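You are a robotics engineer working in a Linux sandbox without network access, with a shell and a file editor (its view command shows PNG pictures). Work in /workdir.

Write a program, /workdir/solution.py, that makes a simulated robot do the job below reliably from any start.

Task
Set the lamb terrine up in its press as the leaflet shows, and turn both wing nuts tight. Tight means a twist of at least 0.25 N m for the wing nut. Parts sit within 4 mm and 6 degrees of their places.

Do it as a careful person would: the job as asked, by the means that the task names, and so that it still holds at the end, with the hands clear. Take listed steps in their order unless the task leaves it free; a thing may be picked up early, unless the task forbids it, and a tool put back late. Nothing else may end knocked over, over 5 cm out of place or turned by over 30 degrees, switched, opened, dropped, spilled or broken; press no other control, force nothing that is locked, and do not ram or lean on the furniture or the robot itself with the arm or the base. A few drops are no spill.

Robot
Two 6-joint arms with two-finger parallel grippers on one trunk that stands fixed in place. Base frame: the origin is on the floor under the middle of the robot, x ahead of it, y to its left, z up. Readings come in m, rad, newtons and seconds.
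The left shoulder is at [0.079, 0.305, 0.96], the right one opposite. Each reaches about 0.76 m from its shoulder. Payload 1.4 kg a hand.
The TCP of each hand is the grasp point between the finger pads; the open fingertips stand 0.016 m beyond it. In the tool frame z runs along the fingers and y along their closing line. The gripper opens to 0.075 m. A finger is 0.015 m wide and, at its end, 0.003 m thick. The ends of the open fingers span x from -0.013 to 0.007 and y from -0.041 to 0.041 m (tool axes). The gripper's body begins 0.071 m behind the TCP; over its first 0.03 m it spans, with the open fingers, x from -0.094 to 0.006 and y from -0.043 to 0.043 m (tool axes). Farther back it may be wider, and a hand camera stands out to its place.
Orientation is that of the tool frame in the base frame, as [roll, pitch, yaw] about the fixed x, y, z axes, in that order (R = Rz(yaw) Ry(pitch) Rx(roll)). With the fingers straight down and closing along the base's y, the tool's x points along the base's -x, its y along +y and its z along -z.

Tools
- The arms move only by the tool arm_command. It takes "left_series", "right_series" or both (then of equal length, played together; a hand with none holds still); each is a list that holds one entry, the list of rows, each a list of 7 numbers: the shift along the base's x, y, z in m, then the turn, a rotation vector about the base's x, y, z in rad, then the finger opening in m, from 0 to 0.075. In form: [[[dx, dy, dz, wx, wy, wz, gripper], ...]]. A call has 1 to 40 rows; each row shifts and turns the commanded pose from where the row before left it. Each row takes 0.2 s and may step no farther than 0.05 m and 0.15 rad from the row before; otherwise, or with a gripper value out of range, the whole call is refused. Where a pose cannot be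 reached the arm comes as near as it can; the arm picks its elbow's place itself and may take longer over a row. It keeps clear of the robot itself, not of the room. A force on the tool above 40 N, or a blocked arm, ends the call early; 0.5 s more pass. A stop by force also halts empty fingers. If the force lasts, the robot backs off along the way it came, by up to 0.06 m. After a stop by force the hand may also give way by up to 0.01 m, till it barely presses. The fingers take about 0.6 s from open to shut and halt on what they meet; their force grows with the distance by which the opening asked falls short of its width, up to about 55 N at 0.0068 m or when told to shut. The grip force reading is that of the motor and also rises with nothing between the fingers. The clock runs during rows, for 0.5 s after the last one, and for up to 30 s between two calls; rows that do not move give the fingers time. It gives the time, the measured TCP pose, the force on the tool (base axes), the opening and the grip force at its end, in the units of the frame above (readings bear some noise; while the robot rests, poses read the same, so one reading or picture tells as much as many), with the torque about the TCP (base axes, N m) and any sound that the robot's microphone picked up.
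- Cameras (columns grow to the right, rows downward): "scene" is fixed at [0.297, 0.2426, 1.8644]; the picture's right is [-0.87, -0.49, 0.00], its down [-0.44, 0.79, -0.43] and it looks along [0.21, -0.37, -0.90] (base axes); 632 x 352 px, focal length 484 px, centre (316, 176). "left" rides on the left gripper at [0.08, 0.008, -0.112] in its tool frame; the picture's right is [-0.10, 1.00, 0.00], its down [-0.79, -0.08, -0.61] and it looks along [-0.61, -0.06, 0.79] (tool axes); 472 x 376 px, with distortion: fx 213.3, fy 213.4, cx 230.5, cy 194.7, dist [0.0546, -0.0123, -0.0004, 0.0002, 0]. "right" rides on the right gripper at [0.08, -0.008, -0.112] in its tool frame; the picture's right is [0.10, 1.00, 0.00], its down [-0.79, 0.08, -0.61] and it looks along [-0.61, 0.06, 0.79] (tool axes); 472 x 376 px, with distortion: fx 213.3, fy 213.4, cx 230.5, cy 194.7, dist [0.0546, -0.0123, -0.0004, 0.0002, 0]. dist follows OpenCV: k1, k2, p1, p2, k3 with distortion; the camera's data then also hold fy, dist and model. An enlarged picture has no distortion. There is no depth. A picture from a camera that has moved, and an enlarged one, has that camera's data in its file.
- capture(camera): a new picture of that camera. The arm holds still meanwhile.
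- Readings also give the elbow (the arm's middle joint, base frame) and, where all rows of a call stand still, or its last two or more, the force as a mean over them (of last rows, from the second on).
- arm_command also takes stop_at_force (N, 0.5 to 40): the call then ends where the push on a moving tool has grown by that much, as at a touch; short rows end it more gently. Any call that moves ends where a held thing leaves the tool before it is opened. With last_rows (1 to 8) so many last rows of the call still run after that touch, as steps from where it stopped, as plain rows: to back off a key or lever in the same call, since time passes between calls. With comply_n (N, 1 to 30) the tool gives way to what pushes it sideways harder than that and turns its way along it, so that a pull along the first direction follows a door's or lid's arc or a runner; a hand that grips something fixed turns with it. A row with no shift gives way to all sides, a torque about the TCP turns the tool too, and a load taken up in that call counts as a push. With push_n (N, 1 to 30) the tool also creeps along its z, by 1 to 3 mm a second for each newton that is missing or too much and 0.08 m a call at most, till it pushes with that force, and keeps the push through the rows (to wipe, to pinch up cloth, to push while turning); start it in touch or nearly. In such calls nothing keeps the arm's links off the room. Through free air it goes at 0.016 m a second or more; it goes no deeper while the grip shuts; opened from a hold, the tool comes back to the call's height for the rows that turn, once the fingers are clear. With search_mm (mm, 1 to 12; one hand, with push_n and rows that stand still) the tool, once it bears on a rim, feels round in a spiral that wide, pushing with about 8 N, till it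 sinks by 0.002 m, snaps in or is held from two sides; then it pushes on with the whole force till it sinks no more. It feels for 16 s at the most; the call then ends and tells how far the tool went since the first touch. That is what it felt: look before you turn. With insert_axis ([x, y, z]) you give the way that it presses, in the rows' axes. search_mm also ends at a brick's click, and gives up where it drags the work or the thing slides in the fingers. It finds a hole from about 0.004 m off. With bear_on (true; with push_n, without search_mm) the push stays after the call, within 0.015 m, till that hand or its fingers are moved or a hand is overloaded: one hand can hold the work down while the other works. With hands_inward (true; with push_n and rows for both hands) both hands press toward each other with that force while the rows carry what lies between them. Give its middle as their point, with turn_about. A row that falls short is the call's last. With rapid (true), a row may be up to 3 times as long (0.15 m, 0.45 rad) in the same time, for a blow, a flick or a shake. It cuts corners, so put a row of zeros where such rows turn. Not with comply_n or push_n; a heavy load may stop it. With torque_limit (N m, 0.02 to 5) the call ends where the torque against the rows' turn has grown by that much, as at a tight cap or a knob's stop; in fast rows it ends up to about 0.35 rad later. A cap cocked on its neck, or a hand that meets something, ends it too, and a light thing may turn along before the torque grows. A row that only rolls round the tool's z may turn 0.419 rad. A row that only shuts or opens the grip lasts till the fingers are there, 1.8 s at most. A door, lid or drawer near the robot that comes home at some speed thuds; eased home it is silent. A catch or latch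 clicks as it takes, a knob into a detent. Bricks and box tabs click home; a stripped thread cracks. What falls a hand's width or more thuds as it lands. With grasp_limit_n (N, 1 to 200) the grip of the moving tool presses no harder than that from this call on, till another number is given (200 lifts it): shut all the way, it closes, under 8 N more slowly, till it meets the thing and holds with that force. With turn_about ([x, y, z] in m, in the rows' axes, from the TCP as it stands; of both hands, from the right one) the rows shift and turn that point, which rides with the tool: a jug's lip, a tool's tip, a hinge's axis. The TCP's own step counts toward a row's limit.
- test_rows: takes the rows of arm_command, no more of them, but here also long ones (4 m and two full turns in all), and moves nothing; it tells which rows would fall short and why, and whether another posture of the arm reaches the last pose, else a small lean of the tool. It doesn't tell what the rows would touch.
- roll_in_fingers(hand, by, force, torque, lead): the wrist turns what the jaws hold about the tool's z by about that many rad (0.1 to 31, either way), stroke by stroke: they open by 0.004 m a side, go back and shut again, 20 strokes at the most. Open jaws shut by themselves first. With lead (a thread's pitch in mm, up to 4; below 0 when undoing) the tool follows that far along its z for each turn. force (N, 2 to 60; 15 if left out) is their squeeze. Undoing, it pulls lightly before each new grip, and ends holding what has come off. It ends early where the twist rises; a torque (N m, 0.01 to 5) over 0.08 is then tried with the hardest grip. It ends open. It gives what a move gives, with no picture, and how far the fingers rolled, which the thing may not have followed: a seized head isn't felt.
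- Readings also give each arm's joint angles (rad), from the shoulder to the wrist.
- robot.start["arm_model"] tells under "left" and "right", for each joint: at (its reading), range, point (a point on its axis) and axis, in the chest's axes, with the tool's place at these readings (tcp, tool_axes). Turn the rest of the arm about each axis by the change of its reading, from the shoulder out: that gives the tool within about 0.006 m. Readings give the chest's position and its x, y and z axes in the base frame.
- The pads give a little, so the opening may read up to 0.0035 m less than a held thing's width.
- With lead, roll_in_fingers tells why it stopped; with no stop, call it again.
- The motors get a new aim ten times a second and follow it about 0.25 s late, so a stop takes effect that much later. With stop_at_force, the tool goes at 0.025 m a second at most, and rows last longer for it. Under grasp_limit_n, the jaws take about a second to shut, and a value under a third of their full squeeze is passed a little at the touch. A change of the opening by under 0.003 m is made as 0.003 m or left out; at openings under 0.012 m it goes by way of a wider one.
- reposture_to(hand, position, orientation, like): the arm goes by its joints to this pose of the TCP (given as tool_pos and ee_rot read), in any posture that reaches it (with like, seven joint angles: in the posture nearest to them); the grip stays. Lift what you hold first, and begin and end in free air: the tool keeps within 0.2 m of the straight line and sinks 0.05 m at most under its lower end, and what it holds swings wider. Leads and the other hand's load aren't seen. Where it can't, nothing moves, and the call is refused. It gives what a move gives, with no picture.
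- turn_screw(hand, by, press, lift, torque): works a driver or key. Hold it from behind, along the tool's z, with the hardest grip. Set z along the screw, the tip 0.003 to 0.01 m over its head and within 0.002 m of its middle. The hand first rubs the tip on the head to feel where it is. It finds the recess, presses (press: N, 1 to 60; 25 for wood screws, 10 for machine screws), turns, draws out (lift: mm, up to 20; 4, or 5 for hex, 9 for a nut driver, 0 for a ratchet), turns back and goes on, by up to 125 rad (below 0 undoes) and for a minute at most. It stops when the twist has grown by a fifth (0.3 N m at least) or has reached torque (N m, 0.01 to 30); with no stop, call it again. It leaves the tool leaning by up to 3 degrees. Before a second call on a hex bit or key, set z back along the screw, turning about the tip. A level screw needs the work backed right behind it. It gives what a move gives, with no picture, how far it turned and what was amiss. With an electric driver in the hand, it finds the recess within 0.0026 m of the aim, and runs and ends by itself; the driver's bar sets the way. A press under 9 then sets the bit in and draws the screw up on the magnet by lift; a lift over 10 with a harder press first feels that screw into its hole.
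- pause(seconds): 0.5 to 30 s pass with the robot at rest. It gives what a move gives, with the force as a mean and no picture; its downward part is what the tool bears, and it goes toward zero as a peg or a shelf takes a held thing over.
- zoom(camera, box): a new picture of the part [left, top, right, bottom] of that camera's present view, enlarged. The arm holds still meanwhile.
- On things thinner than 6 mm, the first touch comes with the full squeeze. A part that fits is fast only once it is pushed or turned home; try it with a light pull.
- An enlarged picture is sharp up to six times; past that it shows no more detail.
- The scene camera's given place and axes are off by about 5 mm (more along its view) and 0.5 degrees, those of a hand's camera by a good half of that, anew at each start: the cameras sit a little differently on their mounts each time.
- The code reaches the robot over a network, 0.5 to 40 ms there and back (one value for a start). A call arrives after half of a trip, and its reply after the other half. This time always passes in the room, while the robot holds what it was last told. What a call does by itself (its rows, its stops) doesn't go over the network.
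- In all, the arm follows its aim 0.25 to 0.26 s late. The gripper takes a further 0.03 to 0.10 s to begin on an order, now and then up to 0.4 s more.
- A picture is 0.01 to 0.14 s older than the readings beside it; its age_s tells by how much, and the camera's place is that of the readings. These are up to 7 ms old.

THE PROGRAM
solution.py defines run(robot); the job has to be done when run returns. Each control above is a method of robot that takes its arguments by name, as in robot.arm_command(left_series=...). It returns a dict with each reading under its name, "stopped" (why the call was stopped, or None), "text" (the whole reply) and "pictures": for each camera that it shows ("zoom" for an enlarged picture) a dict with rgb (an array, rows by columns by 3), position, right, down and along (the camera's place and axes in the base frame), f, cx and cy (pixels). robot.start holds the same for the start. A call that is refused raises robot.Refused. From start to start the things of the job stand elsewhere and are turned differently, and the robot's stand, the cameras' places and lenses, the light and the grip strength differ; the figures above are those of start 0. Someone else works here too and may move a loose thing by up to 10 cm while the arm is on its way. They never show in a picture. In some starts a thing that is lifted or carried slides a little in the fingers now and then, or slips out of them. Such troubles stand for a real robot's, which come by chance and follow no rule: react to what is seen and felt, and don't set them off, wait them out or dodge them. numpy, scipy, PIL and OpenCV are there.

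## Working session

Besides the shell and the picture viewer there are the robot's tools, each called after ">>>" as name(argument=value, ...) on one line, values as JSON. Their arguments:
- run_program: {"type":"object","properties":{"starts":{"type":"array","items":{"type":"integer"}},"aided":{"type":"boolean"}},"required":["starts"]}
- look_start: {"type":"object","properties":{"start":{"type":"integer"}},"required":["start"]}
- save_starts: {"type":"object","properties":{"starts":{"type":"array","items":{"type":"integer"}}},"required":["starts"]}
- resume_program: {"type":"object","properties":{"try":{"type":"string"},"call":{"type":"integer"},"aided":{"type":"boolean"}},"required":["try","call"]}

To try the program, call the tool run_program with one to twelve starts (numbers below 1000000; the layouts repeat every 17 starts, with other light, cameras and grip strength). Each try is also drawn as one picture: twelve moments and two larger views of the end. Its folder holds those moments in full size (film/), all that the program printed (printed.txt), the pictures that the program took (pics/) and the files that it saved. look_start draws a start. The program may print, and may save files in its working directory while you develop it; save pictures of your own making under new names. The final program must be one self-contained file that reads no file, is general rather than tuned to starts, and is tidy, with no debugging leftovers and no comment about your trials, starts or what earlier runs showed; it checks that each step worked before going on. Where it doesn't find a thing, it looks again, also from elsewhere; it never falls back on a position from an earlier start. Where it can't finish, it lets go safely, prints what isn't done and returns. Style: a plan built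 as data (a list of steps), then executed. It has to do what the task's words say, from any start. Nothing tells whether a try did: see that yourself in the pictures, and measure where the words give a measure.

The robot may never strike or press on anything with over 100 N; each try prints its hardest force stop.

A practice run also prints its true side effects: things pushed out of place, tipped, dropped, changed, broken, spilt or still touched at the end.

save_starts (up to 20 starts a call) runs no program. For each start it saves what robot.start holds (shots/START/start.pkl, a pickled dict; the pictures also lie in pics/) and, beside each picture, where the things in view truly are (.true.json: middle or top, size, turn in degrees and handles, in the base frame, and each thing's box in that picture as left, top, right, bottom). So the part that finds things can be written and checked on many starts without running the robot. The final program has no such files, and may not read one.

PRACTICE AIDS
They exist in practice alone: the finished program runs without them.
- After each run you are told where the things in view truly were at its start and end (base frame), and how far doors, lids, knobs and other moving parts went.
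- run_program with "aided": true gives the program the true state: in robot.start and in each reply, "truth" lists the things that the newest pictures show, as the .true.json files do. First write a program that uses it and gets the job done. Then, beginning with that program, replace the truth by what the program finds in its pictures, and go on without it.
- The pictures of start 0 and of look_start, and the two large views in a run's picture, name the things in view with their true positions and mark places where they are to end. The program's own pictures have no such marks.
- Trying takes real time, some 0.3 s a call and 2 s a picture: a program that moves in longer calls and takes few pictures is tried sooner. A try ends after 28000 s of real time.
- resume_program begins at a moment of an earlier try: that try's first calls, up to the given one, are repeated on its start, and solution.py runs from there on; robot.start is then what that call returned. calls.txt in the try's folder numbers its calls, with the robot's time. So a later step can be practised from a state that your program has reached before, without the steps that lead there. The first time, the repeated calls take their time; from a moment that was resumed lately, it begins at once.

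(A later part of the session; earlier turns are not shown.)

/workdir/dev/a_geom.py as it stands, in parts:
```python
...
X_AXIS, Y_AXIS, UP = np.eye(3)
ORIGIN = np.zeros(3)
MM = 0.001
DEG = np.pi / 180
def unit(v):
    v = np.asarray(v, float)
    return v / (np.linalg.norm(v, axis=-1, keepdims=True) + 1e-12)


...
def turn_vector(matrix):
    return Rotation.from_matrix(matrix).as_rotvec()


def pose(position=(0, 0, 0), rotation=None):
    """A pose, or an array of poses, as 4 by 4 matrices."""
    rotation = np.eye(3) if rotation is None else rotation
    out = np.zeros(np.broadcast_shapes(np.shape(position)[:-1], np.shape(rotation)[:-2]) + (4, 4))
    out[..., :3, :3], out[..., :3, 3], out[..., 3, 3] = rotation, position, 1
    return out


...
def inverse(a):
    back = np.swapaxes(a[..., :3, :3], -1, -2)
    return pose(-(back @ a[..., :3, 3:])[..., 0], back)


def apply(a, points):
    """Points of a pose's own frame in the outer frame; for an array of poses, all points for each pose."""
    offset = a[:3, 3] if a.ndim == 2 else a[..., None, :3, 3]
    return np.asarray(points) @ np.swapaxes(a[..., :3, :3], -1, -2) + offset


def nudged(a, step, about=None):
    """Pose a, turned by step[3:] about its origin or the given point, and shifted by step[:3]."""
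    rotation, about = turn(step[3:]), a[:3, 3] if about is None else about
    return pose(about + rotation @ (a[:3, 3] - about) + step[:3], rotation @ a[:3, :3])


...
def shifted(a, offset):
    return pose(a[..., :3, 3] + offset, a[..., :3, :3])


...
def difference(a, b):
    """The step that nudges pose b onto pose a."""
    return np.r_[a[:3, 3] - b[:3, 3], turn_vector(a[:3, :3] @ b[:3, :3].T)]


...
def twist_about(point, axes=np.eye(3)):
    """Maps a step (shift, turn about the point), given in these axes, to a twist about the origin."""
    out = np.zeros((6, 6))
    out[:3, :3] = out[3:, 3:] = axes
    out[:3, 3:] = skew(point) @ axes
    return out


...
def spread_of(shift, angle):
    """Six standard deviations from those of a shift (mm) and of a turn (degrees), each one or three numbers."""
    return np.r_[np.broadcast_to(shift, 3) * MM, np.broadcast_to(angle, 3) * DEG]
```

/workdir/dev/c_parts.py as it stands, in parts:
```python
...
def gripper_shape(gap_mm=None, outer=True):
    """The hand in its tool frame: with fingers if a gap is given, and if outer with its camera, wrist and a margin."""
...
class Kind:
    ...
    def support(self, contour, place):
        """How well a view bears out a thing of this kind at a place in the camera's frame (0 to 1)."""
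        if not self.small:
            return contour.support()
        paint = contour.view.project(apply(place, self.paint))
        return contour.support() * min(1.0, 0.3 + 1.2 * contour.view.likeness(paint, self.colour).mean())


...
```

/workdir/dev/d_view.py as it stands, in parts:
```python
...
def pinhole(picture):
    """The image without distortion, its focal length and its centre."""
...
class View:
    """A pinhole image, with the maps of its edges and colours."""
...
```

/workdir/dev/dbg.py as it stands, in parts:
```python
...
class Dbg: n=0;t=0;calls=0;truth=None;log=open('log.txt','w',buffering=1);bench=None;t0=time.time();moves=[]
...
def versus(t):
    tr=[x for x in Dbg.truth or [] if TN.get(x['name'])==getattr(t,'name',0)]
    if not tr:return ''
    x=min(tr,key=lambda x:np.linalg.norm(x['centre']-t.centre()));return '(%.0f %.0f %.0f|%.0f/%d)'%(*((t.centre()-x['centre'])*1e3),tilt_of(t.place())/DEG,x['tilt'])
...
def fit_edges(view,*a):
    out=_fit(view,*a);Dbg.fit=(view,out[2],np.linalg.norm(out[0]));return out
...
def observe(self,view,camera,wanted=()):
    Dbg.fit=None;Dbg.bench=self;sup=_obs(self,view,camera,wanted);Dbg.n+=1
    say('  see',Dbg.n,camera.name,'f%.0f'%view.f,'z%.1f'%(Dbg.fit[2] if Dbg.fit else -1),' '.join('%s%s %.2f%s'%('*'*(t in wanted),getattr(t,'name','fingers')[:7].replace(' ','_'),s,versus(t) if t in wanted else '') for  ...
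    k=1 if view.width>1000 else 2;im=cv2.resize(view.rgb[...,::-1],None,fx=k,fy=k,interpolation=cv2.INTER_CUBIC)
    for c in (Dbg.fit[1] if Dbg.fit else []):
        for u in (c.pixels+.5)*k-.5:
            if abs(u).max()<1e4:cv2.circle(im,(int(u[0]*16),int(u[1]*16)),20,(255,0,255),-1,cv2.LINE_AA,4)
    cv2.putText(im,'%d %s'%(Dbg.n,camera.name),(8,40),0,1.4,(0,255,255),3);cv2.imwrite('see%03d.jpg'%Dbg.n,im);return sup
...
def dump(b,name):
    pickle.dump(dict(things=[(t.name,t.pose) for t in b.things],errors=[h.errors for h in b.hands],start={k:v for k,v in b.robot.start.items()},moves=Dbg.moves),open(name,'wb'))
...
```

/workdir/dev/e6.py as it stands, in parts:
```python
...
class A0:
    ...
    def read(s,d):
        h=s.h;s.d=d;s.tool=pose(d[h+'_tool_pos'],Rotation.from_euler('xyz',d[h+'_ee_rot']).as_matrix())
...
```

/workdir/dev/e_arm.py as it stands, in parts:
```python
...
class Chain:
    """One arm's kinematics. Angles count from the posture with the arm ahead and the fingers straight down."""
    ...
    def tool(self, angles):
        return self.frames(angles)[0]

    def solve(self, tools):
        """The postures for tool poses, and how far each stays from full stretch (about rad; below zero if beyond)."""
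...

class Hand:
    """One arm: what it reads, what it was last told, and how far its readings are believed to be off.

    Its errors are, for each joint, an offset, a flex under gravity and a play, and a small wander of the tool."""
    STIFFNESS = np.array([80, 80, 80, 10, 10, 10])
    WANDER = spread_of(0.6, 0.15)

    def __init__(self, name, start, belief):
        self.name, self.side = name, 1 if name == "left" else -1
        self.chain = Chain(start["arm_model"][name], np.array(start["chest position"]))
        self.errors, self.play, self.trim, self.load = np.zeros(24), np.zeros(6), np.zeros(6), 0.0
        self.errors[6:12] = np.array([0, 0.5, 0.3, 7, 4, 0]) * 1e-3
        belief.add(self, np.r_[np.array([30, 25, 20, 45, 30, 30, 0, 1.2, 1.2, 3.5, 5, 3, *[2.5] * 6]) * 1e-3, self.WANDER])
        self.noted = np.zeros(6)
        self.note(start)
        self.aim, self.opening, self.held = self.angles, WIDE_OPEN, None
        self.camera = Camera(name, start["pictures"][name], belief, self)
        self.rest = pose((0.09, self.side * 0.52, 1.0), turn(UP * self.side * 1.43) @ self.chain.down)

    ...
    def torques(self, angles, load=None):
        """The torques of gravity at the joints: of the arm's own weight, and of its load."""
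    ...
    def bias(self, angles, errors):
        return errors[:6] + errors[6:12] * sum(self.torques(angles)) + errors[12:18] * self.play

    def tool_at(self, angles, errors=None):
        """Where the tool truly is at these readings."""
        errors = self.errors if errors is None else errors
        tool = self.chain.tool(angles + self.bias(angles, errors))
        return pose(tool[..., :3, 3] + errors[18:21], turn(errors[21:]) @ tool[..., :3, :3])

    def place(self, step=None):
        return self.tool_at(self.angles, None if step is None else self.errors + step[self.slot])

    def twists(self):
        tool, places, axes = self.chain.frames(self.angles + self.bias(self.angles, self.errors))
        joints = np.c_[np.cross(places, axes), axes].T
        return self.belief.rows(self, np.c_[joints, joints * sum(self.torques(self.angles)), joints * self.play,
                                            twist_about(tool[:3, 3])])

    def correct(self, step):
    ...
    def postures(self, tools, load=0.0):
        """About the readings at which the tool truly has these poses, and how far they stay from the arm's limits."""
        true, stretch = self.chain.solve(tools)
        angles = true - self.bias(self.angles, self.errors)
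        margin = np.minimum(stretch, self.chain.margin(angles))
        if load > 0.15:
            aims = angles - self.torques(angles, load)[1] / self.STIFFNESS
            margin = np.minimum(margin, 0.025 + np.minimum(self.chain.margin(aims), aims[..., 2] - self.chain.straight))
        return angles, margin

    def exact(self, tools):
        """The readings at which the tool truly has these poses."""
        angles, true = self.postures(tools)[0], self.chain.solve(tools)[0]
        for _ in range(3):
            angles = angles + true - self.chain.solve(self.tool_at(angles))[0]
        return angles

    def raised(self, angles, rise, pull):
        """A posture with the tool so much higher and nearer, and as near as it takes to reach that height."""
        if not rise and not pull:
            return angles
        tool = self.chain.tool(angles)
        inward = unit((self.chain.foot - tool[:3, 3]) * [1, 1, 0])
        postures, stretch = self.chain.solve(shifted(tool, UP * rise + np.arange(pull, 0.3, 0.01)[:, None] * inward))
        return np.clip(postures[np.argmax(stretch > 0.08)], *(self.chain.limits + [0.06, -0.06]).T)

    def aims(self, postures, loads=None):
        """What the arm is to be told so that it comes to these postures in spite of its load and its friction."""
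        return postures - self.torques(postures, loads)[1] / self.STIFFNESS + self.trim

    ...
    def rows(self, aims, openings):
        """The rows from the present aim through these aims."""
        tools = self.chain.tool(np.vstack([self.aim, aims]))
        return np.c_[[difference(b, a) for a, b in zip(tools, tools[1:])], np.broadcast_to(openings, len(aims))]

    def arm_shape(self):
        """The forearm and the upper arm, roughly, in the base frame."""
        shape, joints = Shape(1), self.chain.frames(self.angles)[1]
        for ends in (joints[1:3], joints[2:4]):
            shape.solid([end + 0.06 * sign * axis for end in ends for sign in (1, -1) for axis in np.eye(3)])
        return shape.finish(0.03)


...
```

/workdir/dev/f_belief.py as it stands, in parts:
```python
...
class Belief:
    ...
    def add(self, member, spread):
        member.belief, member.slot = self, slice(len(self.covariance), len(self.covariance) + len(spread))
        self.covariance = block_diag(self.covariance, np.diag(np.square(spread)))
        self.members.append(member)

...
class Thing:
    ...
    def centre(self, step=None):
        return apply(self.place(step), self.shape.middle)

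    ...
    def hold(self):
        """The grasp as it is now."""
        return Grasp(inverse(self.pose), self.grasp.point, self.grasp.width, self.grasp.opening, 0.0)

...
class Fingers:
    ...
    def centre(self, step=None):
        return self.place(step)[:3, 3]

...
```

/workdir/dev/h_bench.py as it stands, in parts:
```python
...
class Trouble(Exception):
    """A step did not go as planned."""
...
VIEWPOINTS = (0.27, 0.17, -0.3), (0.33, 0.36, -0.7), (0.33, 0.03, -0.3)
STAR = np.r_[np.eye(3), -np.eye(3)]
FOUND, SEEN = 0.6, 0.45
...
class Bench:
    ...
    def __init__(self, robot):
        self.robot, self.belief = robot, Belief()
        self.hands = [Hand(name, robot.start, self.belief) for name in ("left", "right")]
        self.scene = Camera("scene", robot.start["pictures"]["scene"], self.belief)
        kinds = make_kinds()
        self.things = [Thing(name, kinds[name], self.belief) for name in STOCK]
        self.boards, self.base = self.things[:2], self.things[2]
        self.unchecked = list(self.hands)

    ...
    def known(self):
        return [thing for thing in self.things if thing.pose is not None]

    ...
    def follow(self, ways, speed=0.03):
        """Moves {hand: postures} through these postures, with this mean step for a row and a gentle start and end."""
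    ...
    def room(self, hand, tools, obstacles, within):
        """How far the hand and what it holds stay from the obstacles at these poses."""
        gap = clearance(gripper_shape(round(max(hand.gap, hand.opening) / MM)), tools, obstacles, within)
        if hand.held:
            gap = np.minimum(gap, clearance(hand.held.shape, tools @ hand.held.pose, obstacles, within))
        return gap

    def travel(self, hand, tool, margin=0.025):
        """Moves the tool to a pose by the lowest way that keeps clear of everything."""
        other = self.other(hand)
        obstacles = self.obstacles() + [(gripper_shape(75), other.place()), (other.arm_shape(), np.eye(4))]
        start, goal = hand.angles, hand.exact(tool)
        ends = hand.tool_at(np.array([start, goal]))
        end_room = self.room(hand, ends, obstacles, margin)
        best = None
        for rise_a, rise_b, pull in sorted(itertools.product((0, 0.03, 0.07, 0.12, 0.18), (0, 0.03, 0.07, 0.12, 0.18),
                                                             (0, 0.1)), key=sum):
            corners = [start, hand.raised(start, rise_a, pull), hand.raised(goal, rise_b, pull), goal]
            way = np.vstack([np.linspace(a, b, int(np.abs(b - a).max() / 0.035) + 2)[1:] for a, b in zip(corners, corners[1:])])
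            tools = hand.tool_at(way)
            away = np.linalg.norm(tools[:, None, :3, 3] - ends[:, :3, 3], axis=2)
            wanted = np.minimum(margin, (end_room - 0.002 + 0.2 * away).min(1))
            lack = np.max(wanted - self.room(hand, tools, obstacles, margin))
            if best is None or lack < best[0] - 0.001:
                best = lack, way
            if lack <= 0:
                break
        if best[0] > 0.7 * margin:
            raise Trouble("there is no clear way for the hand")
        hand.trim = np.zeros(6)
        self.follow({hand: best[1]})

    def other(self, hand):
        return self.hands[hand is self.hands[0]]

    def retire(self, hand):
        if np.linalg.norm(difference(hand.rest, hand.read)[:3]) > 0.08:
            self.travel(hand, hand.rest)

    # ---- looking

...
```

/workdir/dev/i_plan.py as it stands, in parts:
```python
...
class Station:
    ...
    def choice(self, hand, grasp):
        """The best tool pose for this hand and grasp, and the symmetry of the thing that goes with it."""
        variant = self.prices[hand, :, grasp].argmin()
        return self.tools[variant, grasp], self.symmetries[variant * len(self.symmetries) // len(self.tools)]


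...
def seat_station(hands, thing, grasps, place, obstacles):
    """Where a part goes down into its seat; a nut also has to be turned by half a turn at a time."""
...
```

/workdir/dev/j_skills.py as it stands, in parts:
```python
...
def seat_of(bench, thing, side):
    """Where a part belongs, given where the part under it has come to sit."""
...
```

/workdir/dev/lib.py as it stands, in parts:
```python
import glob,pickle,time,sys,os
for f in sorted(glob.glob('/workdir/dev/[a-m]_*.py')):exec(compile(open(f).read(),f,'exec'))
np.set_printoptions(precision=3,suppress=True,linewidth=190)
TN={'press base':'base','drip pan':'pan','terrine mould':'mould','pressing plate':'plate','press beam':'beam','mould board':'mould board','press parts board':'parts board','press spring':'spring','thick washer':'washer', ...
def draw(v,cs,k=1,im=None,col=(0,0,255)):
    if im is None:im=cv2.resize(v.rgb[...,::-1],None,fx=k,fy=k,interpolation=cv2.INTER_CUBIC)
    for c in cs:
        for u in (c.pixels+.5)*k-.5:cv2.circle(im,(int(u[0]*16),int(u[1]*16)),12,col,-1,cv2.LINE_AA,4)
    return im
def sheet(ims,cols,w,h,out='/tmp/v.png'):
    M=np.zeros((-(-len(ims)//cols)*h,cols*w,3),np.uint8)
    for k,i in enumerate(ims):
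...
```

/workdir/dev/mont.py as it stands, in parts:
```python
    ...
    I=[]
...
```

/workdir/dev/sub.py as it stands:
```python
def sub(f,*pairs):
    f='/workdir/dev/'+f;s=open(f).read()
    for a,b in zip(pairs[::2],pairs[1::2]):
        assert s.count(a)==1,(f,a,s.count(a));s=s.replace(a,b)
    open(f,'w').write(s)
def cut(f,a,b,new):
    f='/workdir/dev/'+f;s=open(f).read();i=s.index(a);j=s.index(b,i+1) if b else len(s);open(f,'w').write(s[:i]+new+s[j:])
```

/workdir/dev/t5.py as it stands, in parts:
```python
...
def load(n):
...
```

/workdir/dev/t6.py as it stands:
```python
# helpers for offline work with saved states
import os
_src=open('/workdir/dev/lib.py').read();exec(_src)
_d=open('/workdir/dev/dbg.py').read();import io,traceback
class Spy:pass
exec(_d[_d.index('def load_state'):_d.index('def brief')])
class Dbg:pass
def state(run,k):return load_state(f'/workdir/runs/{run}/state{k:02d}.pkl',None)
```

```bash
cd /workdir/dev; export OMP_NUM_THREADS=1 OPENBLAS_NUM_THREADS=1
cat > cal6.py <<'E'
exec(open('/workdir/dev/t6.py').read())
b,_,_=state('017_start12',0);out,_,truth=pickle.load(open('/workdir/runs/017_start12/cal.pkl','rb'))
T0=[dict(name=n,centre=c) for n,c in [('base',[0.582,0.051,0.816]),('pan',[0.42,0.215,0.748]),('mould',[0.305,0.22,0.77]),('plate',[0.365,0.073,0.758]),('beam',[0.433,-0.125,0.748]),('spring',[0.422,0.023,0.745]),('washer',[0.365,-0.16,0.749]),('spring',[0.367,-0.016,0.755]),('washer',[0.365,-0.22,0.749]),('nut',[0.293,-0.1,0.748]),('nut',[0.309,-0.243,0.748]),('parts board',[0.365,-0.125,0.743]),('mould board',[.365,.175,.735])]]
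P=np.array([t.centre() for t in b.things]);Q=np.array([min((x['centre'] for x in T0 if x['name']==t.name),key=lambda c:np.linalg.norm(c-t.centre())) for t in b.things])
Rm=Rotation.align_vectors(Q-Q.mean(0),P-P.mean(0))[0].as_matrix();G=pose(Q.mean(0)-Rm@P.mean(0),Rm);print(turn_vector(Rm)/DEG,((apply(G,P)-Q)*1e3).round(1).tolist())
places=[G@t.pose for t in b.things];shapes=[t.shape for t in b.things];res=[];rng=np.random.default_rng(0);ims=[]
for name,q,play,pic in out:
    h=b.hands[name=='right'];h.angles,h.play=q,play;C=G@h.camera.place();v=View(*pinhole(pic),h.camera.cast)
    for sp in (spread_of(6,1.2),spread_of(3,.6)):
        back=inverse(C);tw=-twist_about(ORIGIN,back[:3,:3])*sp
        cov=[(gripper_shape(75,False),inverse(h.camera.pose),MM)]
        z,info,cs=fit_edges(v,shapes,lambda z:[inverse(nudged(C,z*sp))@p for p in places],[tw]*len(shapes),cov,rng);C=nudged(C,z*sp)
    sup=np.median([c.support() for c in cs if len(c.index)>8]);res.append((name,q,play,C,sp[:,None]*np.linalg.inv(info)*sp,sup))
pickle.dump(res,open('/tmp/cal6.pkl','wb'));print(np.round([r[-1] for r in res],2))
E
python cal6.py
cat > cal7.py <<'E'
exec(open('/workdir/dev/t6.py').read())
np.set_printoptions(precision=1,suppress=True,linewidth=190)
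b,_,_=state('017_start12',0);res=pickle.load(open('/tmp/cal6.pkl','rb'))
for feats in ('oh','ohgb','ohgbl','ohgbc','ohgbm','ohgbk','ohgbt'):
  for h in b.hands:
    W=[r for r in res if r[0]==h.name and r[-1]>.6];N=None;x=None
    def model(x,q,play):
        k=0;bias=x[:6]*.03;cam=nudged(h.camera.mount,x[6:12]*spread_of(2.5,.35));k=12;foot=np.eye(4);ch=h.chain;L=ch.links.copy();tau=sum(h.torques(q))
        if'g'in feats:bias=bias+x[k:k+6]*.01*tau;k+=6
        if'b'in feats:bias=bias+x[k:k+6]*.005*play;k+=6
        if'l'in feats:bias=bias+x[k:k+6]*.02*q;k+=6
        if'c'in feats:bias=bias+x[k:k+6]*.02*np.sin(q)+x[k+6:k+12]*.02*np.cos(q);k+=12
        if't'in feats:bias=bias+x[k:k+6]*.01*np.tanh(tau/.1);k+=6
        if'm'in feats:foot=nudged(foot,x[k:k+6]*spread_of(5,1),ch.foot);k+=6
        if'k'in feats:ch.links=L+x[k:k+18].reshape(6,3)*.003;k+=18
        T=foot@ch.tool(q+bias)@cam;ch.links=L;return T,k
    n=model(np.zeros(60),W[0][1],W[0][2])[1];x=np.zeros(n)
    for it in range(4):
        H=np.eye(n);g=-x;R=[]
        for _,q,play,C,cov,s in W:
            T=model(x,q,play)[0];r=difference(C,T);J=np.array([difference(model(x+e*.01,q,play)[0],T)/.01 for e in np.eye(n)]).T
            w=np.linalg.inv(cov+np.diag(spread_of(.6,.15)**2));w=w/(1+r@w@r/20*(it>0));H=H+J.T@w@J;g=g+J.T@w@r;R.append(r/spread_of(1,1))
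        x=x+np.linalg.solve(H,g)
    R=np.array(R);print(feats,h.name[0],len(W),'rms',np.round(np.sqrt((R**2).mean(0)),2).tolist(),'max',abs(R).max(0),x[:6]*30,x[12:] if len(feats)in(4,5) and feats[-1] in'bl' else '')
E
python cal7.py
```

```text
[ 0.042 -0.143  0.664] [[0.5, 0.5, 0.1], [0.2, -0.0, -0.8], [0.8, 0.4, 0.3], [0.4, 0.8, 0.2], [-0.0, 1.0, -0.7], [0.3, 0.6, 0.1], [0.7, -0.1, -0.3], [0.4, 0.2, -0.3], [-3.4, -3.0, 1.3], [-0.1, -0.4, -0.4], [0.1, -0.2, -0.6], [0.1, 0.1, 0.7], [0.1, -0.0, 0.4]]
[0.79 0.81 0.7  0.78 0.74 0.77 0.81 0.8  0.75 0.76 0.68 0.77 0.8  0.78 0.78 0.88 0.74 0.66 0.76 0.77 0.77 0.88 0.8  0.81 0.73 0.77 0.77 0.88 0.87 0.87 0.86 0.8  0.81 0.86 0.86 0.78 0.8
 0.88 0.86 0.88 0.83 0.84 0.82 0.87 0.86 0.86 0.79 0.78 0.75 0.78 0.83 0.85]
oh l 26 rms [2.96, 3.17, 3.17, 0.42, 0.4, 0.21] max [ 7.4  9.3 10.8  1.   1.1  0.4] [-40.2 -23.3  59.7 -93.5  54.7  24.9] 
oh r 26 rms [1.16, 1.2, 1.05, 0.34, 0.24, 0.19] max [2.2 2.9 2.5 0.7 0.5 0.4] [  8.6   2.4  -2.2   5.8 -35.1 -13.7] 
ohgb l 26 rms [2.64, 3.76, 2.44, 0.38, 0.44, 0.12] max [ 7.7 11.8  9.2  1.2  1.   0.2] [-42.7 -59.1  92.  -86.6  53.6  26.3] [ 0.   0.4 -0.7  1.6 -0.6 -1.1 -0.5  0.2  0.2 -0.2 -0.2 -0.1]
ohgb r 26 rms [0.79, 0.81, 0.92, 0.31, 0.2, 0.12] max [1.9 2.2 2.5 0.7 0.5 0.3] [  9.   -1.9 -15.8   4.5 -34.9 -13.7] [ 0.   0.1  0.3  0.5 -0.6  0.2 -0.6 -0.1  0.5  0.4 -0.1 -0.2]
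ohgbl l 26 rms [2.58, 3.11, 2.52, 0.36, 0.46, 0.21] max [7.5 8.4 9.7 1.  1.2 0.5] [-31.4 -36.5  62.7 -85.9  51.6  24.9] [ 0.  -0.2 -0.1  1.4 -0.1 -1.  -0.8  0.1  0.  -0.2 -0.4  0.1  0.7  2.2  0.3  0.   0.7 -0.1]
ohgbl r 26 rms [0.72, 0.83, 0.88, 0.3, 0.2, 0.13] max [1.9 2.3 2.5 0.7 0.5 0.3] [ 10.2   9.9 -17.5   7.1 -34.6 -13.6] [ 0.  -0.1  0.3  0.8  0.3 -0.1 -0.6 -0.   0.4  0.3 -0.2 -0.1 -0.1  0.8  0.1  0.3  0.3 -0. ]
ohgbc l 26 rms [2.59, 3.06, 2.47, 0.35, 0.44, 0.21] max [7.3 7.7 9.5 1.1 1.1 0.5] [-28.7 -26.4  63.8 -46.   34.9  27.4] 
ohgbc r 26 rms [0.72, 0.83, 0.89, 0.3, 0.2, 0.12] max [1.8 2.3 2.5 0.7 0.5 0.3] [  6.9   9.3  -6.   -9.8 -36.  -13.7] 
ohgbm l 26 rms [0.65, 0.64, 0.59, 0.12, 0.11, 0.08] max [2.  1.3 1.7 0.3 0.2 0.2] [ -8.9  -0.8   8.6 -70.6  35.6  -0.7] 
ohgbm r 26 rms [0.64, 0.49, 0.46, 0.1, 0.14, 0.08] max [1.8 1.  1.2 0.2 0.3 0.3] [  4.    5.   -2.1  10.9 -30.4 -10.8] 
ohgbk l 26 rms [1.49, 3.71, 1.31, 0.28, 0.22, 0.15] max [4.3 9.4 3.1 0.8 0.5 0.3] [-22.7 -13.5  21.  -49.2  52.3   6.7] 
ohgbk r 26 rms [0.61, 0.57, 0.66, 0.27, 0.19, 0.11] max [1.6 1.6 1.9 0.6 0.6 0.4] [  3.  -17.   -2.7   8.8 -34.5  -8.2] 
ohgbt l 26 rms [2.63, 3.75, 2.27, 0.33, 0.41, 0.17] max [ 7.3 11.6  8.3  0.9  0.9  0.4] [-42.7 -53.6  86.4 -89.3  53.8  28.5] 
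ohgbt r 26 rms [0.82, 0.79, 0.9, 0.31, 0.2, 0.12] max [2.  2.1 2.4 0.8 0.5 0.3] [  9.   -0.8 -11.8   5.1 -34.8 -13.6] 
```

```bash
cd /workdir/dev; export OMP_NUM_THREADS=1 OPENBLAS_NUM_THREADS=1
sed -i "s/^for feats in .*/for feats in ('ohm','ohgm','ohgbm','ohgbmk','ohgbml'):/; s/x\[:6\]\*30,.*/x[:6]*30,'\\\\n     cam',x[6:12]*[2.5,2.5,2.5,.35,.35,.35],'rest',np.round(x[12:],2).tolist())/" cal7.py; python cal7.py; python - <<'E'
import pickle,numpy as np
s=pickle.load(open('/workdir/shots/12/start.pkl','rb'));print(np.array(s['arm_model']['left']['axis']),s['arm_model']['left']['point'])
E
```

```text
ohm l 26 rms [0.88, 0.82, 0.72, 0.19, 0.11, 0.16] max [2.3 1.8 2.2 0.4 0.3 0.3] [ -8.6  11.1   9.4 -76.5  33.4  -0.6] 
     cam [ 2.4  0.3 -4.2 -0.3 -0.3 -0. ] rest [-3.05, -0.25, 0.58, 0.4, -1.15, -0.17]
ohm r 26 rms [0.96, 0.91, 0.73, 0.19, 0.21, 0.15] max [1.9 2.1 2.  0.4 0.5 0.2] [  3.8   7.2   3.6   8.1 -28.9 -11.2] 
     cam [ 1.4 -1.  -3.4 -0.1  0.1  0.1] rest [0.35, 0.46, -0.52, 0.16, -0.88, 0.07]
ohgm l 26 rms [0.82, 0.8, 0.63, 0.13, 0.11, 0.16] max [2.2 1.6 1.9 0.3 0.3 0.3] [ -8.9  -3.9  13.7 -73.4  34.6  -0.5] 
     cam [ 2.4  0.3 -3.3 -0.3 -0.3 -0. ] rest [0.0, 0.11, -0.05, 0.82, 0.82, -0.04, -2.92, -0.38, 0.47, 0.35, -1.13, -0.17]
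ohgm r 26 rms [0.97, 0.86, 0.55, 0.13, 0.15, 0.13] max [2.2 2.  1.5 0.3 0.4 0.2] [  3.5  -1.8   7.5   9.6 -29.8 -10.2] 
     cam [ 1.4 -0.9 -3.2 -0.1  0.3  0.1] rest [0.0, 0.09, -0.07, 1.04, 1.36, 1.05, 0.44, 0.58, -0.71, 0.29, -1.03, 0.07]
ohgbm l 26 rms [0.65, 0.64, 0.59, 0.12, 0.11, 0.08] max [2.  1.3 1.7 0.3 0.2 0.2] [ -8.9  -0.8   8.6 -70.6  35.6  -0.7] 
     cam [ 2.2  0.4 -3.5 -0.3 -0.3 -0. ] rest [0.0, 0.1, -0.06, 0.76, 0.77, -0.3, -0.48, 0.04, 0.04, -0.06, -0.16, -0.14, -3.08, -0.27, 0.33, 0.34, -1.06, -0.17]
ohgbm r 26 rms [0.64, 0.49, 0.46, 0.1, 0.14, 0.08] max [1.8 1.  1.2 0.2 0.3 0.3] [  4.    5.   -2.1  10.9 -30.4 -10.8] 
     cam [ 1.5 -0.8 -3.6 -0.1  0.2  0.1] rest [0.0, 0.08, 0.04, 0.87, 0.92, 0.4, -0.55, 0.08, 0.29, 0.21, -0.37, -0.2, 0.34, 0.5, -0.75, 0.4, -1.09, 0.08]
ohgbmk l 26 rms [0.58, 0.55, 0.58, 0.12, 0.11, 0.08] max [1.8 1.  1.5 0.3 0.3 0.1] [-10.2  -1.7  -0.9 -61.8  35.2   1.2] 
     cam [ 0.9  0.1 -1.  -0.3 -0.3 -0. ] rest [0.0, 0.1, -0.02, 0.63, 0.69, -0.38, -0.5, 0.01, -0.02, -0.1, -0.18, -0.14, -3.18, -0.36, 0.2, 0.36, -1.07, -0.2, -0.07, 0.08, 0.16, -0.01, 0.08, 0.05, 0.48, 0.08, -0.71, -0.04, 0.08, 0.05, -0.04, 0.2, 0.48, -0.43, 0.07, 0.48]
ohgbmk r 26 rms [0.59, 0.45, 0.42, 0.1, 0.12, 0.08] max [1.4 1.1 0.8 0.3 0.3 0.3] [  3.4   0.7  -0.3   8.2 -30.9 -10.2] 
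     cam [ 0.6 -0.4 -0.9 -0.1  0.2  0. ] rest [0.0, 0.1, 0.1, 0.95, 0.95, 0.3, -0.55, 0.09, 0.23, 0.12, -0.35, -0.19, 0.29, 0.38, -0.35, 0.43, -1.08, 0.07, -0.16, 0.05, -0.22, 0.01, 0.05, -0.07, 0.41, 0.05, 0.22, 0.07, 0.05, -0.22, 0.07, 0.08, 0.43, -0.3, -0.18, 0.43]
ohgbml l 26 rms [0.67, 0.55, 0.59, 0.12, 0.11, 0.07] max [2.  1.1 1.6 0.3 0.3 0.2] [ -7.9  -2.5   6.2 -68.9  35.6  -1. ] 
     cam [ 2.2  0.4 -3.4 -0.3 -0.3 -0. ] rest [0.0, 0.11, -0.02, 0.85, 0.41, -0.15, -0.52, -0.01, -0.02, -0.05, -0.13, -0.06, 0.11, 0.08, 0.12, 0.07, -0.18, -0.04, -3.03, -0.29, 0.32, 0.31, -1.11, -0.15]
ohgbml r 26 rms [0.67, 0.45, 0.42, 0.1, 0.13, 0.07] max [1.8 1.  1.  0.2 0.3 0.2] [  3.1   1.6   4.8  11.5 -30.5 -10.8] 
     cam [ 1.5 -0.8 -3.4 -0.1  0.2  0.1] rest [0.0, 0.15, -0.07, 1.12, 0.61, 0.38, -0.59, 0.09, 0.32, 0.19, -0.33, -0.14, 0.1, -0.25, -0.03, 0.11, -0.14, -0.02, 0.4, 0.53, -0.72, 0.43, -1.15, 0.06]
[[ 0.      0.     -1.    ]
 [-0.4374  0.8993  0.    ]
 [ 0.      0.      0.    ]
 [-0.4374  0.8993  0.    ]
 [-0.4374  0.8993  0.    ]
 [ 0.8993  0.4373  0.0096]
 [-0.0028 -0.0162  0.9999]] [[0.06, 0.3, -0.0409], [0.078, 0.3087, 0.0], [0.078, 0.3087, 0.0], [0.1018, 0.3203, 0.2627], [0.3267, 0.4297, 0.2959], [0.3628, 0.4473, 0.2223], [0.3274, 0.4306, 0.1867]]
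```

```bash
cd /workdir/dev; export OMP_NUM_THREADS=1 OPENBLAS_NUM_THREADS=1
cat > /tmp/ed3.py <<'E'
exec(open('/workdir/dev/sub.py').read())
cut('e_arm.py','    def raised(','    def aims(','''    def aside(self, angles, offset):
        """A posture with the tool so far off, and as much nearer to the shoulder as it takes to reach there."""
        if not offset.any():
            return angles
        tool = self.chain.tool(angles)
        inward = unit((self.chain.foot - tool[:3, 3]) * [1, 1, 0])
        postures, stretch = self.chain.solve(shifted(tool, offset + np.arange(0, 0.3, 0.01)[:, None] * inward))
        return np.clip(postures[np.argmax(stretch > 0.08)], *(self.chain.limits + [0.06, -0.06]).T)

''')
cut('h_bench.py','    def travel(','    def other(','''    def travel(self, hand, tool, margin=0.025):
        """Moves the tool to a pose by the shortest way that keeps clear of everything."""
        other = self.other(hand)
        obstacles = self.obstacles() + [(gripper_shape(75), other.place()), (other.arm_shape(), np.eye(4))]
        ends = np.array([hand.angles, hand.exact(tool)])
        end_tools = hand.tool_at(ends)
        end_room = self.room(hand, end_tools, obstacles, margin)

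        def leg(a, b):
            """The postures from a to b, and by how much they lack room."""
            way = np.linspace(a, b, int(np.abs(b - a).max() / 0.03) + 2)[1:]
            tools = hand.tool_at(way)
            away = np.linalg.norm(tools[:, None, :3, 3] - end_tools[:, :3, 3], axis=2)
            wanted = np.minimum(margin, (end_room - 0.002 + 0.1 * away).min(1))
            return way, np.max(1 - self.room(hand, tools, obstacles, margin) / np.maximum(wanted, 0.002))

        corners = [[hand.aside(end, offset) for offset in DETOURS] for end in ends]
        first = functools.cache(lambda k: leg(ends[0], corners[0][k]))
        last = functools.cache(lambda k: leg(corners[1][k], ends[1]))
        lengths = np.linalg.norm(DETOURS, axis=1)
        best, least = None, 0.65
        for a, b in sorted(np.ndindex(len(DETOURS), len(DETOURS)), key=lambda pair: lengths[list(pair)].sum()):
            if least > 0.1 and max(first(a)[1], last(b)[1]) < least:
                legs = first(a), leg(corners[0][a], corners[1][b]), last(b)
                lack = max(lack for _, lack in legs)
                if lack < least:
                    best, least = np.vstack([way for way, _ in legs]), lack - 0.08
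        if best is None:
            raise Trouble("there is no clear way for the hand")
        hand.trim = np.zeros(6)
        self.follow({hand: best})

''')
sub('h_bench.py','STAR = np.r_','''DETOURS = np.array([(x, y, z) for z in (0, 0.03, 0.07, 0.12, 0.18) for x, y in ((0, 0), (-0.1, 0), (-0.07, 0.07), (-0.07, -0.07))])
STAR = np.r_''')
E
python /tmp/ed3.py
cat > /tmp/t8.py <<'E'
exec(open('/workdir/dev/t6.py').read())
b,_,_=state('015_start12',99);h=b.hands[1];t=h.held
st=seat_station([h],t,[t.hold()],seat_of(b,t,0),b.obstacles());print(st.best());sym=st.choice(0,0)[1]
T=seat_of(b,t,0)@pose(UP*.031)@sym@inverse(t.pose);print(T,h.exact(T),h.postures(T)[1],h.angles)
for (s,p),n in zip(b.obstacles(),[x.name for x in b.known() if not x.hand]+list('PLRBT')):print(n,b.room(h,np.array([h.place(),T]),[(s,p)],.05),end=';')
b.follow=lambda w:print('way',len(w[h]),b.room(h,h.tool_at(w[h]),b.obstacles(),.03).round(3),h.tool_at(w[h])[::4,:3,3])
t0=time.time();b.travel(h,T);print(time.time()-t0)
E
python /tmp/t8.py
```

```text
(np.int64(0), np.int64(0))
[[ 0.018 -1.     0.026  0.375]
 [-0.872 -0.003  0.489  0.167]
 [-0.488 -0.031 -0.872  0.817]
 [ 0.     0.     0.     1.   ]] [ 0.956  0.997 -0.561 -0.873  0.303  0.568] 0.17153831041297002 [ 0.329  0.86  -0.161 -1.207 -0.113 -0.281]
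mould board [0.05 0.05];parts board [0.02 0.05];base [0.05  0.018];mould [0.05 0.02];plate [0.05 0.05];beam [0.027 0.05 ];spring [0.05 0.05];spring [0.05 0.05];nut [0.05 0.05];nut [0.05 0.05];washer [0.05 0.05];washer [0.05 0.05];P [0.05 0.05];L [0.05 0.05];R [0.046 0.05 ];B [0.042 0.05 ];T [0.031 0.05 ];way 60 [0.027 0.03  0.03  0.03  0.03  0.03  0.03  0.03  0.03  0.03  0.03  0.03  0.03  0.03  0.03  0.03  0.03  0.03  0.03  0.03  0.03  0.03  0.03  0.03  0.03  0.03  0.03  0.03  0.03  0.03  0.03
 0.03  0.03  0.03  0.03  0.025 0.018 0.017 0.016 0.015 0.013 0.012 0.011 0.01  0.009 0.021 0.03  0.03  0.03  0.03  0.03  0.023 0.015 0.01  0.01  0.011 0.013 0.014 0.014 0.018] [[ 0.572 -0.147  0.794]
 [ 0.579 -0.145  0.826]
 [ 0.582 -0.144  0.859]
 [ 0.582 -0.144  0.892]
 [ 0.578 -0.145  0.926]
 [ 0.572 -0.147  0.959]
 [ 0.551 -0.102  0.964]
 [ 0.52  -0.043  0.959]
 [ 0.482  0.012  0.955]
 [ 0.438  0.061  0.95 ]
 [ 0.388  0.104  0.946]
 [ 0.333  0.141  0.942]
 [ 0.275  0.171  0.938]
 [ 0.312  0.175  0.896]
 [ 0.349  0.173  0.851]]
1.6070396900177002
```

```bash
cd /workdir/dev; export OMP_NUM_THREADS=1 OPENBLAS_NUM_THREADS=1
cat > /tmp/ed3.py <<'E'
exec(open('/workdir/dev/sub.py').read())
cut('e_arm.py','    def aside(','    def aims(','''    def detour(self, angles, offset):
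        """The postures on a straight way by this offset, and as far toward the shoulder as it takes to reach there."""
        tool = self.chain.tool(angles)
        offsets = offset + np.arange(0, 0.3, 0.01)[:, None] * unit((self.chain.foot - tool[:3, 3]) * [1, 1, 0])
        offset = offsets[np.argmax(self.chain.solve(shifted(tool, offsets))[1] > 0.08)] * offset.any()
        postures = self.chain.solve(shifted(tool, np.linspace(ORIGIN, offset, int(np.linalg.norm(offset) / 0.012) + 2)))[0]
        return np.clip(postures, *(self.chain.limits + [0.03, -0.03]).T)

''')
cut('h_bench.py','        def leg(a, b):','        hand.trim = np.zeros(6)\n        self.follow({hand: best})','''        def lack(way):
            """The share of the wanted room that is missing on a way, squared."""
            tools = hand.tool_at(way)
            away = np.linalg.norm(tools[:, None, :3, 3] - end_tools[:, :3, 3], axis=2)
            wanted = np.clip((end_room - 0.002 + 0.1 * away).min(1), 0.002, margin)
            return np.max(np.maximum(0, 1 - self.room(hand, tools, obstacles, margin) / wanted)) ** 2

        firsts, lasts = ([hand.detour(end, offset) for offset in DETOURS] for end in ends)
        bounds = np.add.outer(*[[lack(way) + 0.2 * np.linalg.norm(offset) for way, offset in zip(ways, DETOURS)]
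                                for ways in (firsts, lasts)])
        best, least = None, 0.7
        for a, b in sorted(np.ndindex(bounds.shape), key=bounds.__getitem__)[:120]:
            if bounds[a, b] < least:
                middle = np.linspace(firsts[a][-1], lasts[b][-1], int(np.abs(lasts[b][-1] - firsts[a][-1]).max() / 0.03) + 2)
                price = bounds[a, b] + lack(middle)
                if price < least:
                    best, least = np.vstack([firsts[a], middle, lasts[b][::-1]]), price - 0.01
        if best is None:
            raise Trouble("there is no clear way for the hand")
''')
E
python /tmp/ed3.py; python /tmp/t8.py | tail -22 | cut -c1-400
```

```text
(np.int64(0), np.int64(0))
[[ 0.018 -1.     0.026  0.375]
 [-0.872 -0.003  0.489  0.167]
 [-0.488 -0.031 -0.872  0.817]
 [ 0.     0.     0.     1.   ]] [ 0.956  0.997 -0.561 -0.873  0.303  0.568] 0.17153831041297002 [ 0.329  0.86  -0.161 -1.207 -0.113 -0.281]
mould board [0.05 0.05];parts board [0.02 0.05];base [0.05  0.018];mould [0.05 0.02];plate [0.05 0.05];beam [0.027 0.05 ];spring [0.05 0.05];spring [0.05 0.05];nut [0.05 0.05];nut [0.05 0.05];washer [0.05 0.05];washer [0.05 0.05];P [0.05 0.05];L [0.05 0.05];R [0.046 0.05 ];B [0.042 0.05 ];T [0.031 0.05 ];way 59 [0.02  0.027 0.029 0.03  0.03  0.03  0.03  0.03  0.03  0.03  0.03  0.03  0.03  0.03  0.
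 0.03  0.03  0.03  0.03  0.03  0.03  0.03  0.03  0.03  0.03  0.03  0.03  0.03  0.029 0.024 0.018 0.016 0.016 0.016 0.015 0.016 0.017 0.017 0.016 0.017 0.016 0.017 0.018] [[ 0.57  -0.148  0.787]
 [ 0.57  -0.148  0.831]
 [ 0.57  -0.148  0.875]
 [ 0.57  -0.148  0.907]
 [ 0.546 -0.086  0.92 ]
 [ 0.513 -0.027  0.934]
 [ 0.474  0.026  0.947]
 [ 0.428  0.074  0.961]
 [ 0.376  0.115  0.974]
 [ 0.319  0.149  0.988]
 [ 0.274  0.17   0.998]
 [ 0.297  0.169  0.958]
 [ 0.319  0.169  0.918]
 [ 0.342  0.168  0.877]
 [ 0.364  0.167  0.837]]
1.2460699081420898
```

```bash
cd /workdir/dev; export OMP_NUM_THREADS=1 OPENBLAS_NUM_THREADS=1
cat > /tmp/ed4.py <<'E'
exec(open('/workdir/dev/sub.py').read())
sub('e_arm.py','''class Hand:
''','''class Trunk:
    """The trunk, which stands a little off its reported pose. Its place takes reported poses to true ones."""

    def __init__(self, start, belief):
        self.chest, self.error = np.array(start["chest position"]), np.zeros(6)
        belief.add(self, spread_of((8, 8, 4), (1, 1, 1.5)))

    def place(self, step=None):
        return nudged(np.eye(4), self.error + (0 if step is None else step[self.slot]), self.chest)

    def twists(self):
        return self.belief.rows(self, twist_about(self.chest))

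    def correct(self, step):
        self.error = self.error + step[self.slot]


class Hand:
''','''    def __init__(self, name, start, belief):
        self.name, self.side = name, 1 if name == "left" else -1
        self.chain = Chain(start["arm_model"][name], np.array(start["chest position"]))
''','''    def __init__(self, name, start, trunk, belief):
        self.name, self.side, self.trunk = name, 1 if name == "left" else -1, trunk
        self.chain = Chain(start["arm_model"][name], trunk.chest)
''','''    def tool_at(self, angles, errors=None):
        """Where the tool truly is at these readings."""
        errors = self.errors if errors is None else errors
        tool = self.chain.tool(angles + self.bias(angles, errors))
''','''    def tool_at(self, angles, step=None):
        """Where the tool truly is at these readings."""
        errors = self.errors if step is None else self.errors + step[self.slot]
        tool = self.trunk.place(step) @ self.chain.tool(angles + self.bias(angles, errors))
''','return self.tool_at(self.angles, None if step is None else self.errors + step[self.slot])','return self.tool_at(self.angles, step)',
'''        return self.belief.rows(self, np.c_[joints, joints * sum(self.torques(self.angles)), joints * self.play,
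                                            twist_about(tool[:3, 3])])
''','''        return self.trunk.twists() + self.belief.rows(self, np.c_[
            joints, joints * sum(self.torques(self.angles)), joints * self.play, twist_about(tool[:3, 3])])
''','''        true, stretch = self.chain.solve(tools)
''','''        true, stretch = self.chain.solve(inverse(self.trunk.place()) @ tools)
''','''        angles, true = self.postures(tools)[0], self.chain.solve(tools)[0]
        for _ in range(3):
            angles = angles + true - self.chain.solve(self.tool_at(angles))[0]
''','''        angles = first = self.postures(tools)[0]
        for _ in range(3):
            angles = angles + first - self.postures(self.tool_at(angles))[0]
''')
sub('h_bench.py','''        self.hands = [Hand(name, robot.start, self.belief) for name''','''        trunk = Trunk(robot.start, self.belief)
        self.hands = [Hand(name, robot.start, trunk, self.belief) for name''')
sub('dbg.py','''    k=1 if view.width>1000''','''    if Dbg.fit and view.width<1000:
        back=inverse(camera.place());pickle.dump(dict(png=cv2.imencode('.png',view.rgb)[1],f=view.f,centre=view.centre,cast=view.cast,tool=camera.hand and back@camera.hand.place(),gap=camera.hand and camera.hand.gap,things=[(t.name,back@t.place(),sup.get(t),t in wanted,versus(t)) for t in self.known()]),open('look%03d.pkl'%Dbg.n,'wb'))
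    k=1 if view.width>1000''')
E
python /tmp/ed4.py
```

```text
(no output)
```

```bash
cd /workdir/dev; grep -E "see (1|2|6|7|11|12) " ../runs/015_start7/log.txt | cut -c1-250; python mont.py 2 900 ../runs/015_start7/see0{02,12}.jpg ../runs/015_start7/see031.jpg
```

```text
  13     9    16   see 1 scene f1583 z-1.0 
  13     9    77   see 2 scene f1583 z1.9 mould_b 0.91 parts_b 0.97 base 0.72 mould 0.90 pan 0.69 plate 0.91 beam 0.86 spring 0.91 spring 0.89 nut 0.91 nut 0.61 washer 0.99 washer 0.98
  29    48   107   see 6 left f685 z2.2 mould_b 0.96 parts_b 0.96 base 0.71 mould 0.87 pan 0.62 plate 0.90 beam 0.91 spring 0.82 spring 0.79 washer 0.89
  29    48   107   see 7 left f685 z1.7 mould_b 0.96 parts_b 0.96 base 0.72 mould 0.86 pan 0.63 plate 0.90 beam 0.91 spring 0.82 spring 0.79 washer 0.88
  46    62   127   see 11 right f685 z2.9 mould_b 0.93 parts_b 0.97 base 0.57 mould 0.89 pan 0.79 plate 0.97 beam 0.91 spring 0.78 spring 0.75 nut 0.81 washer 0.85
  46    62   130   see 12 right f685 z2.0 mould_b 0.94 parts_b 0.97 base 0.58 mould 0.90 pan 0.79 plate 0.97 beam 0.91 spring 0.78 spring 0.76 nut 0.81 washer 0.85
```

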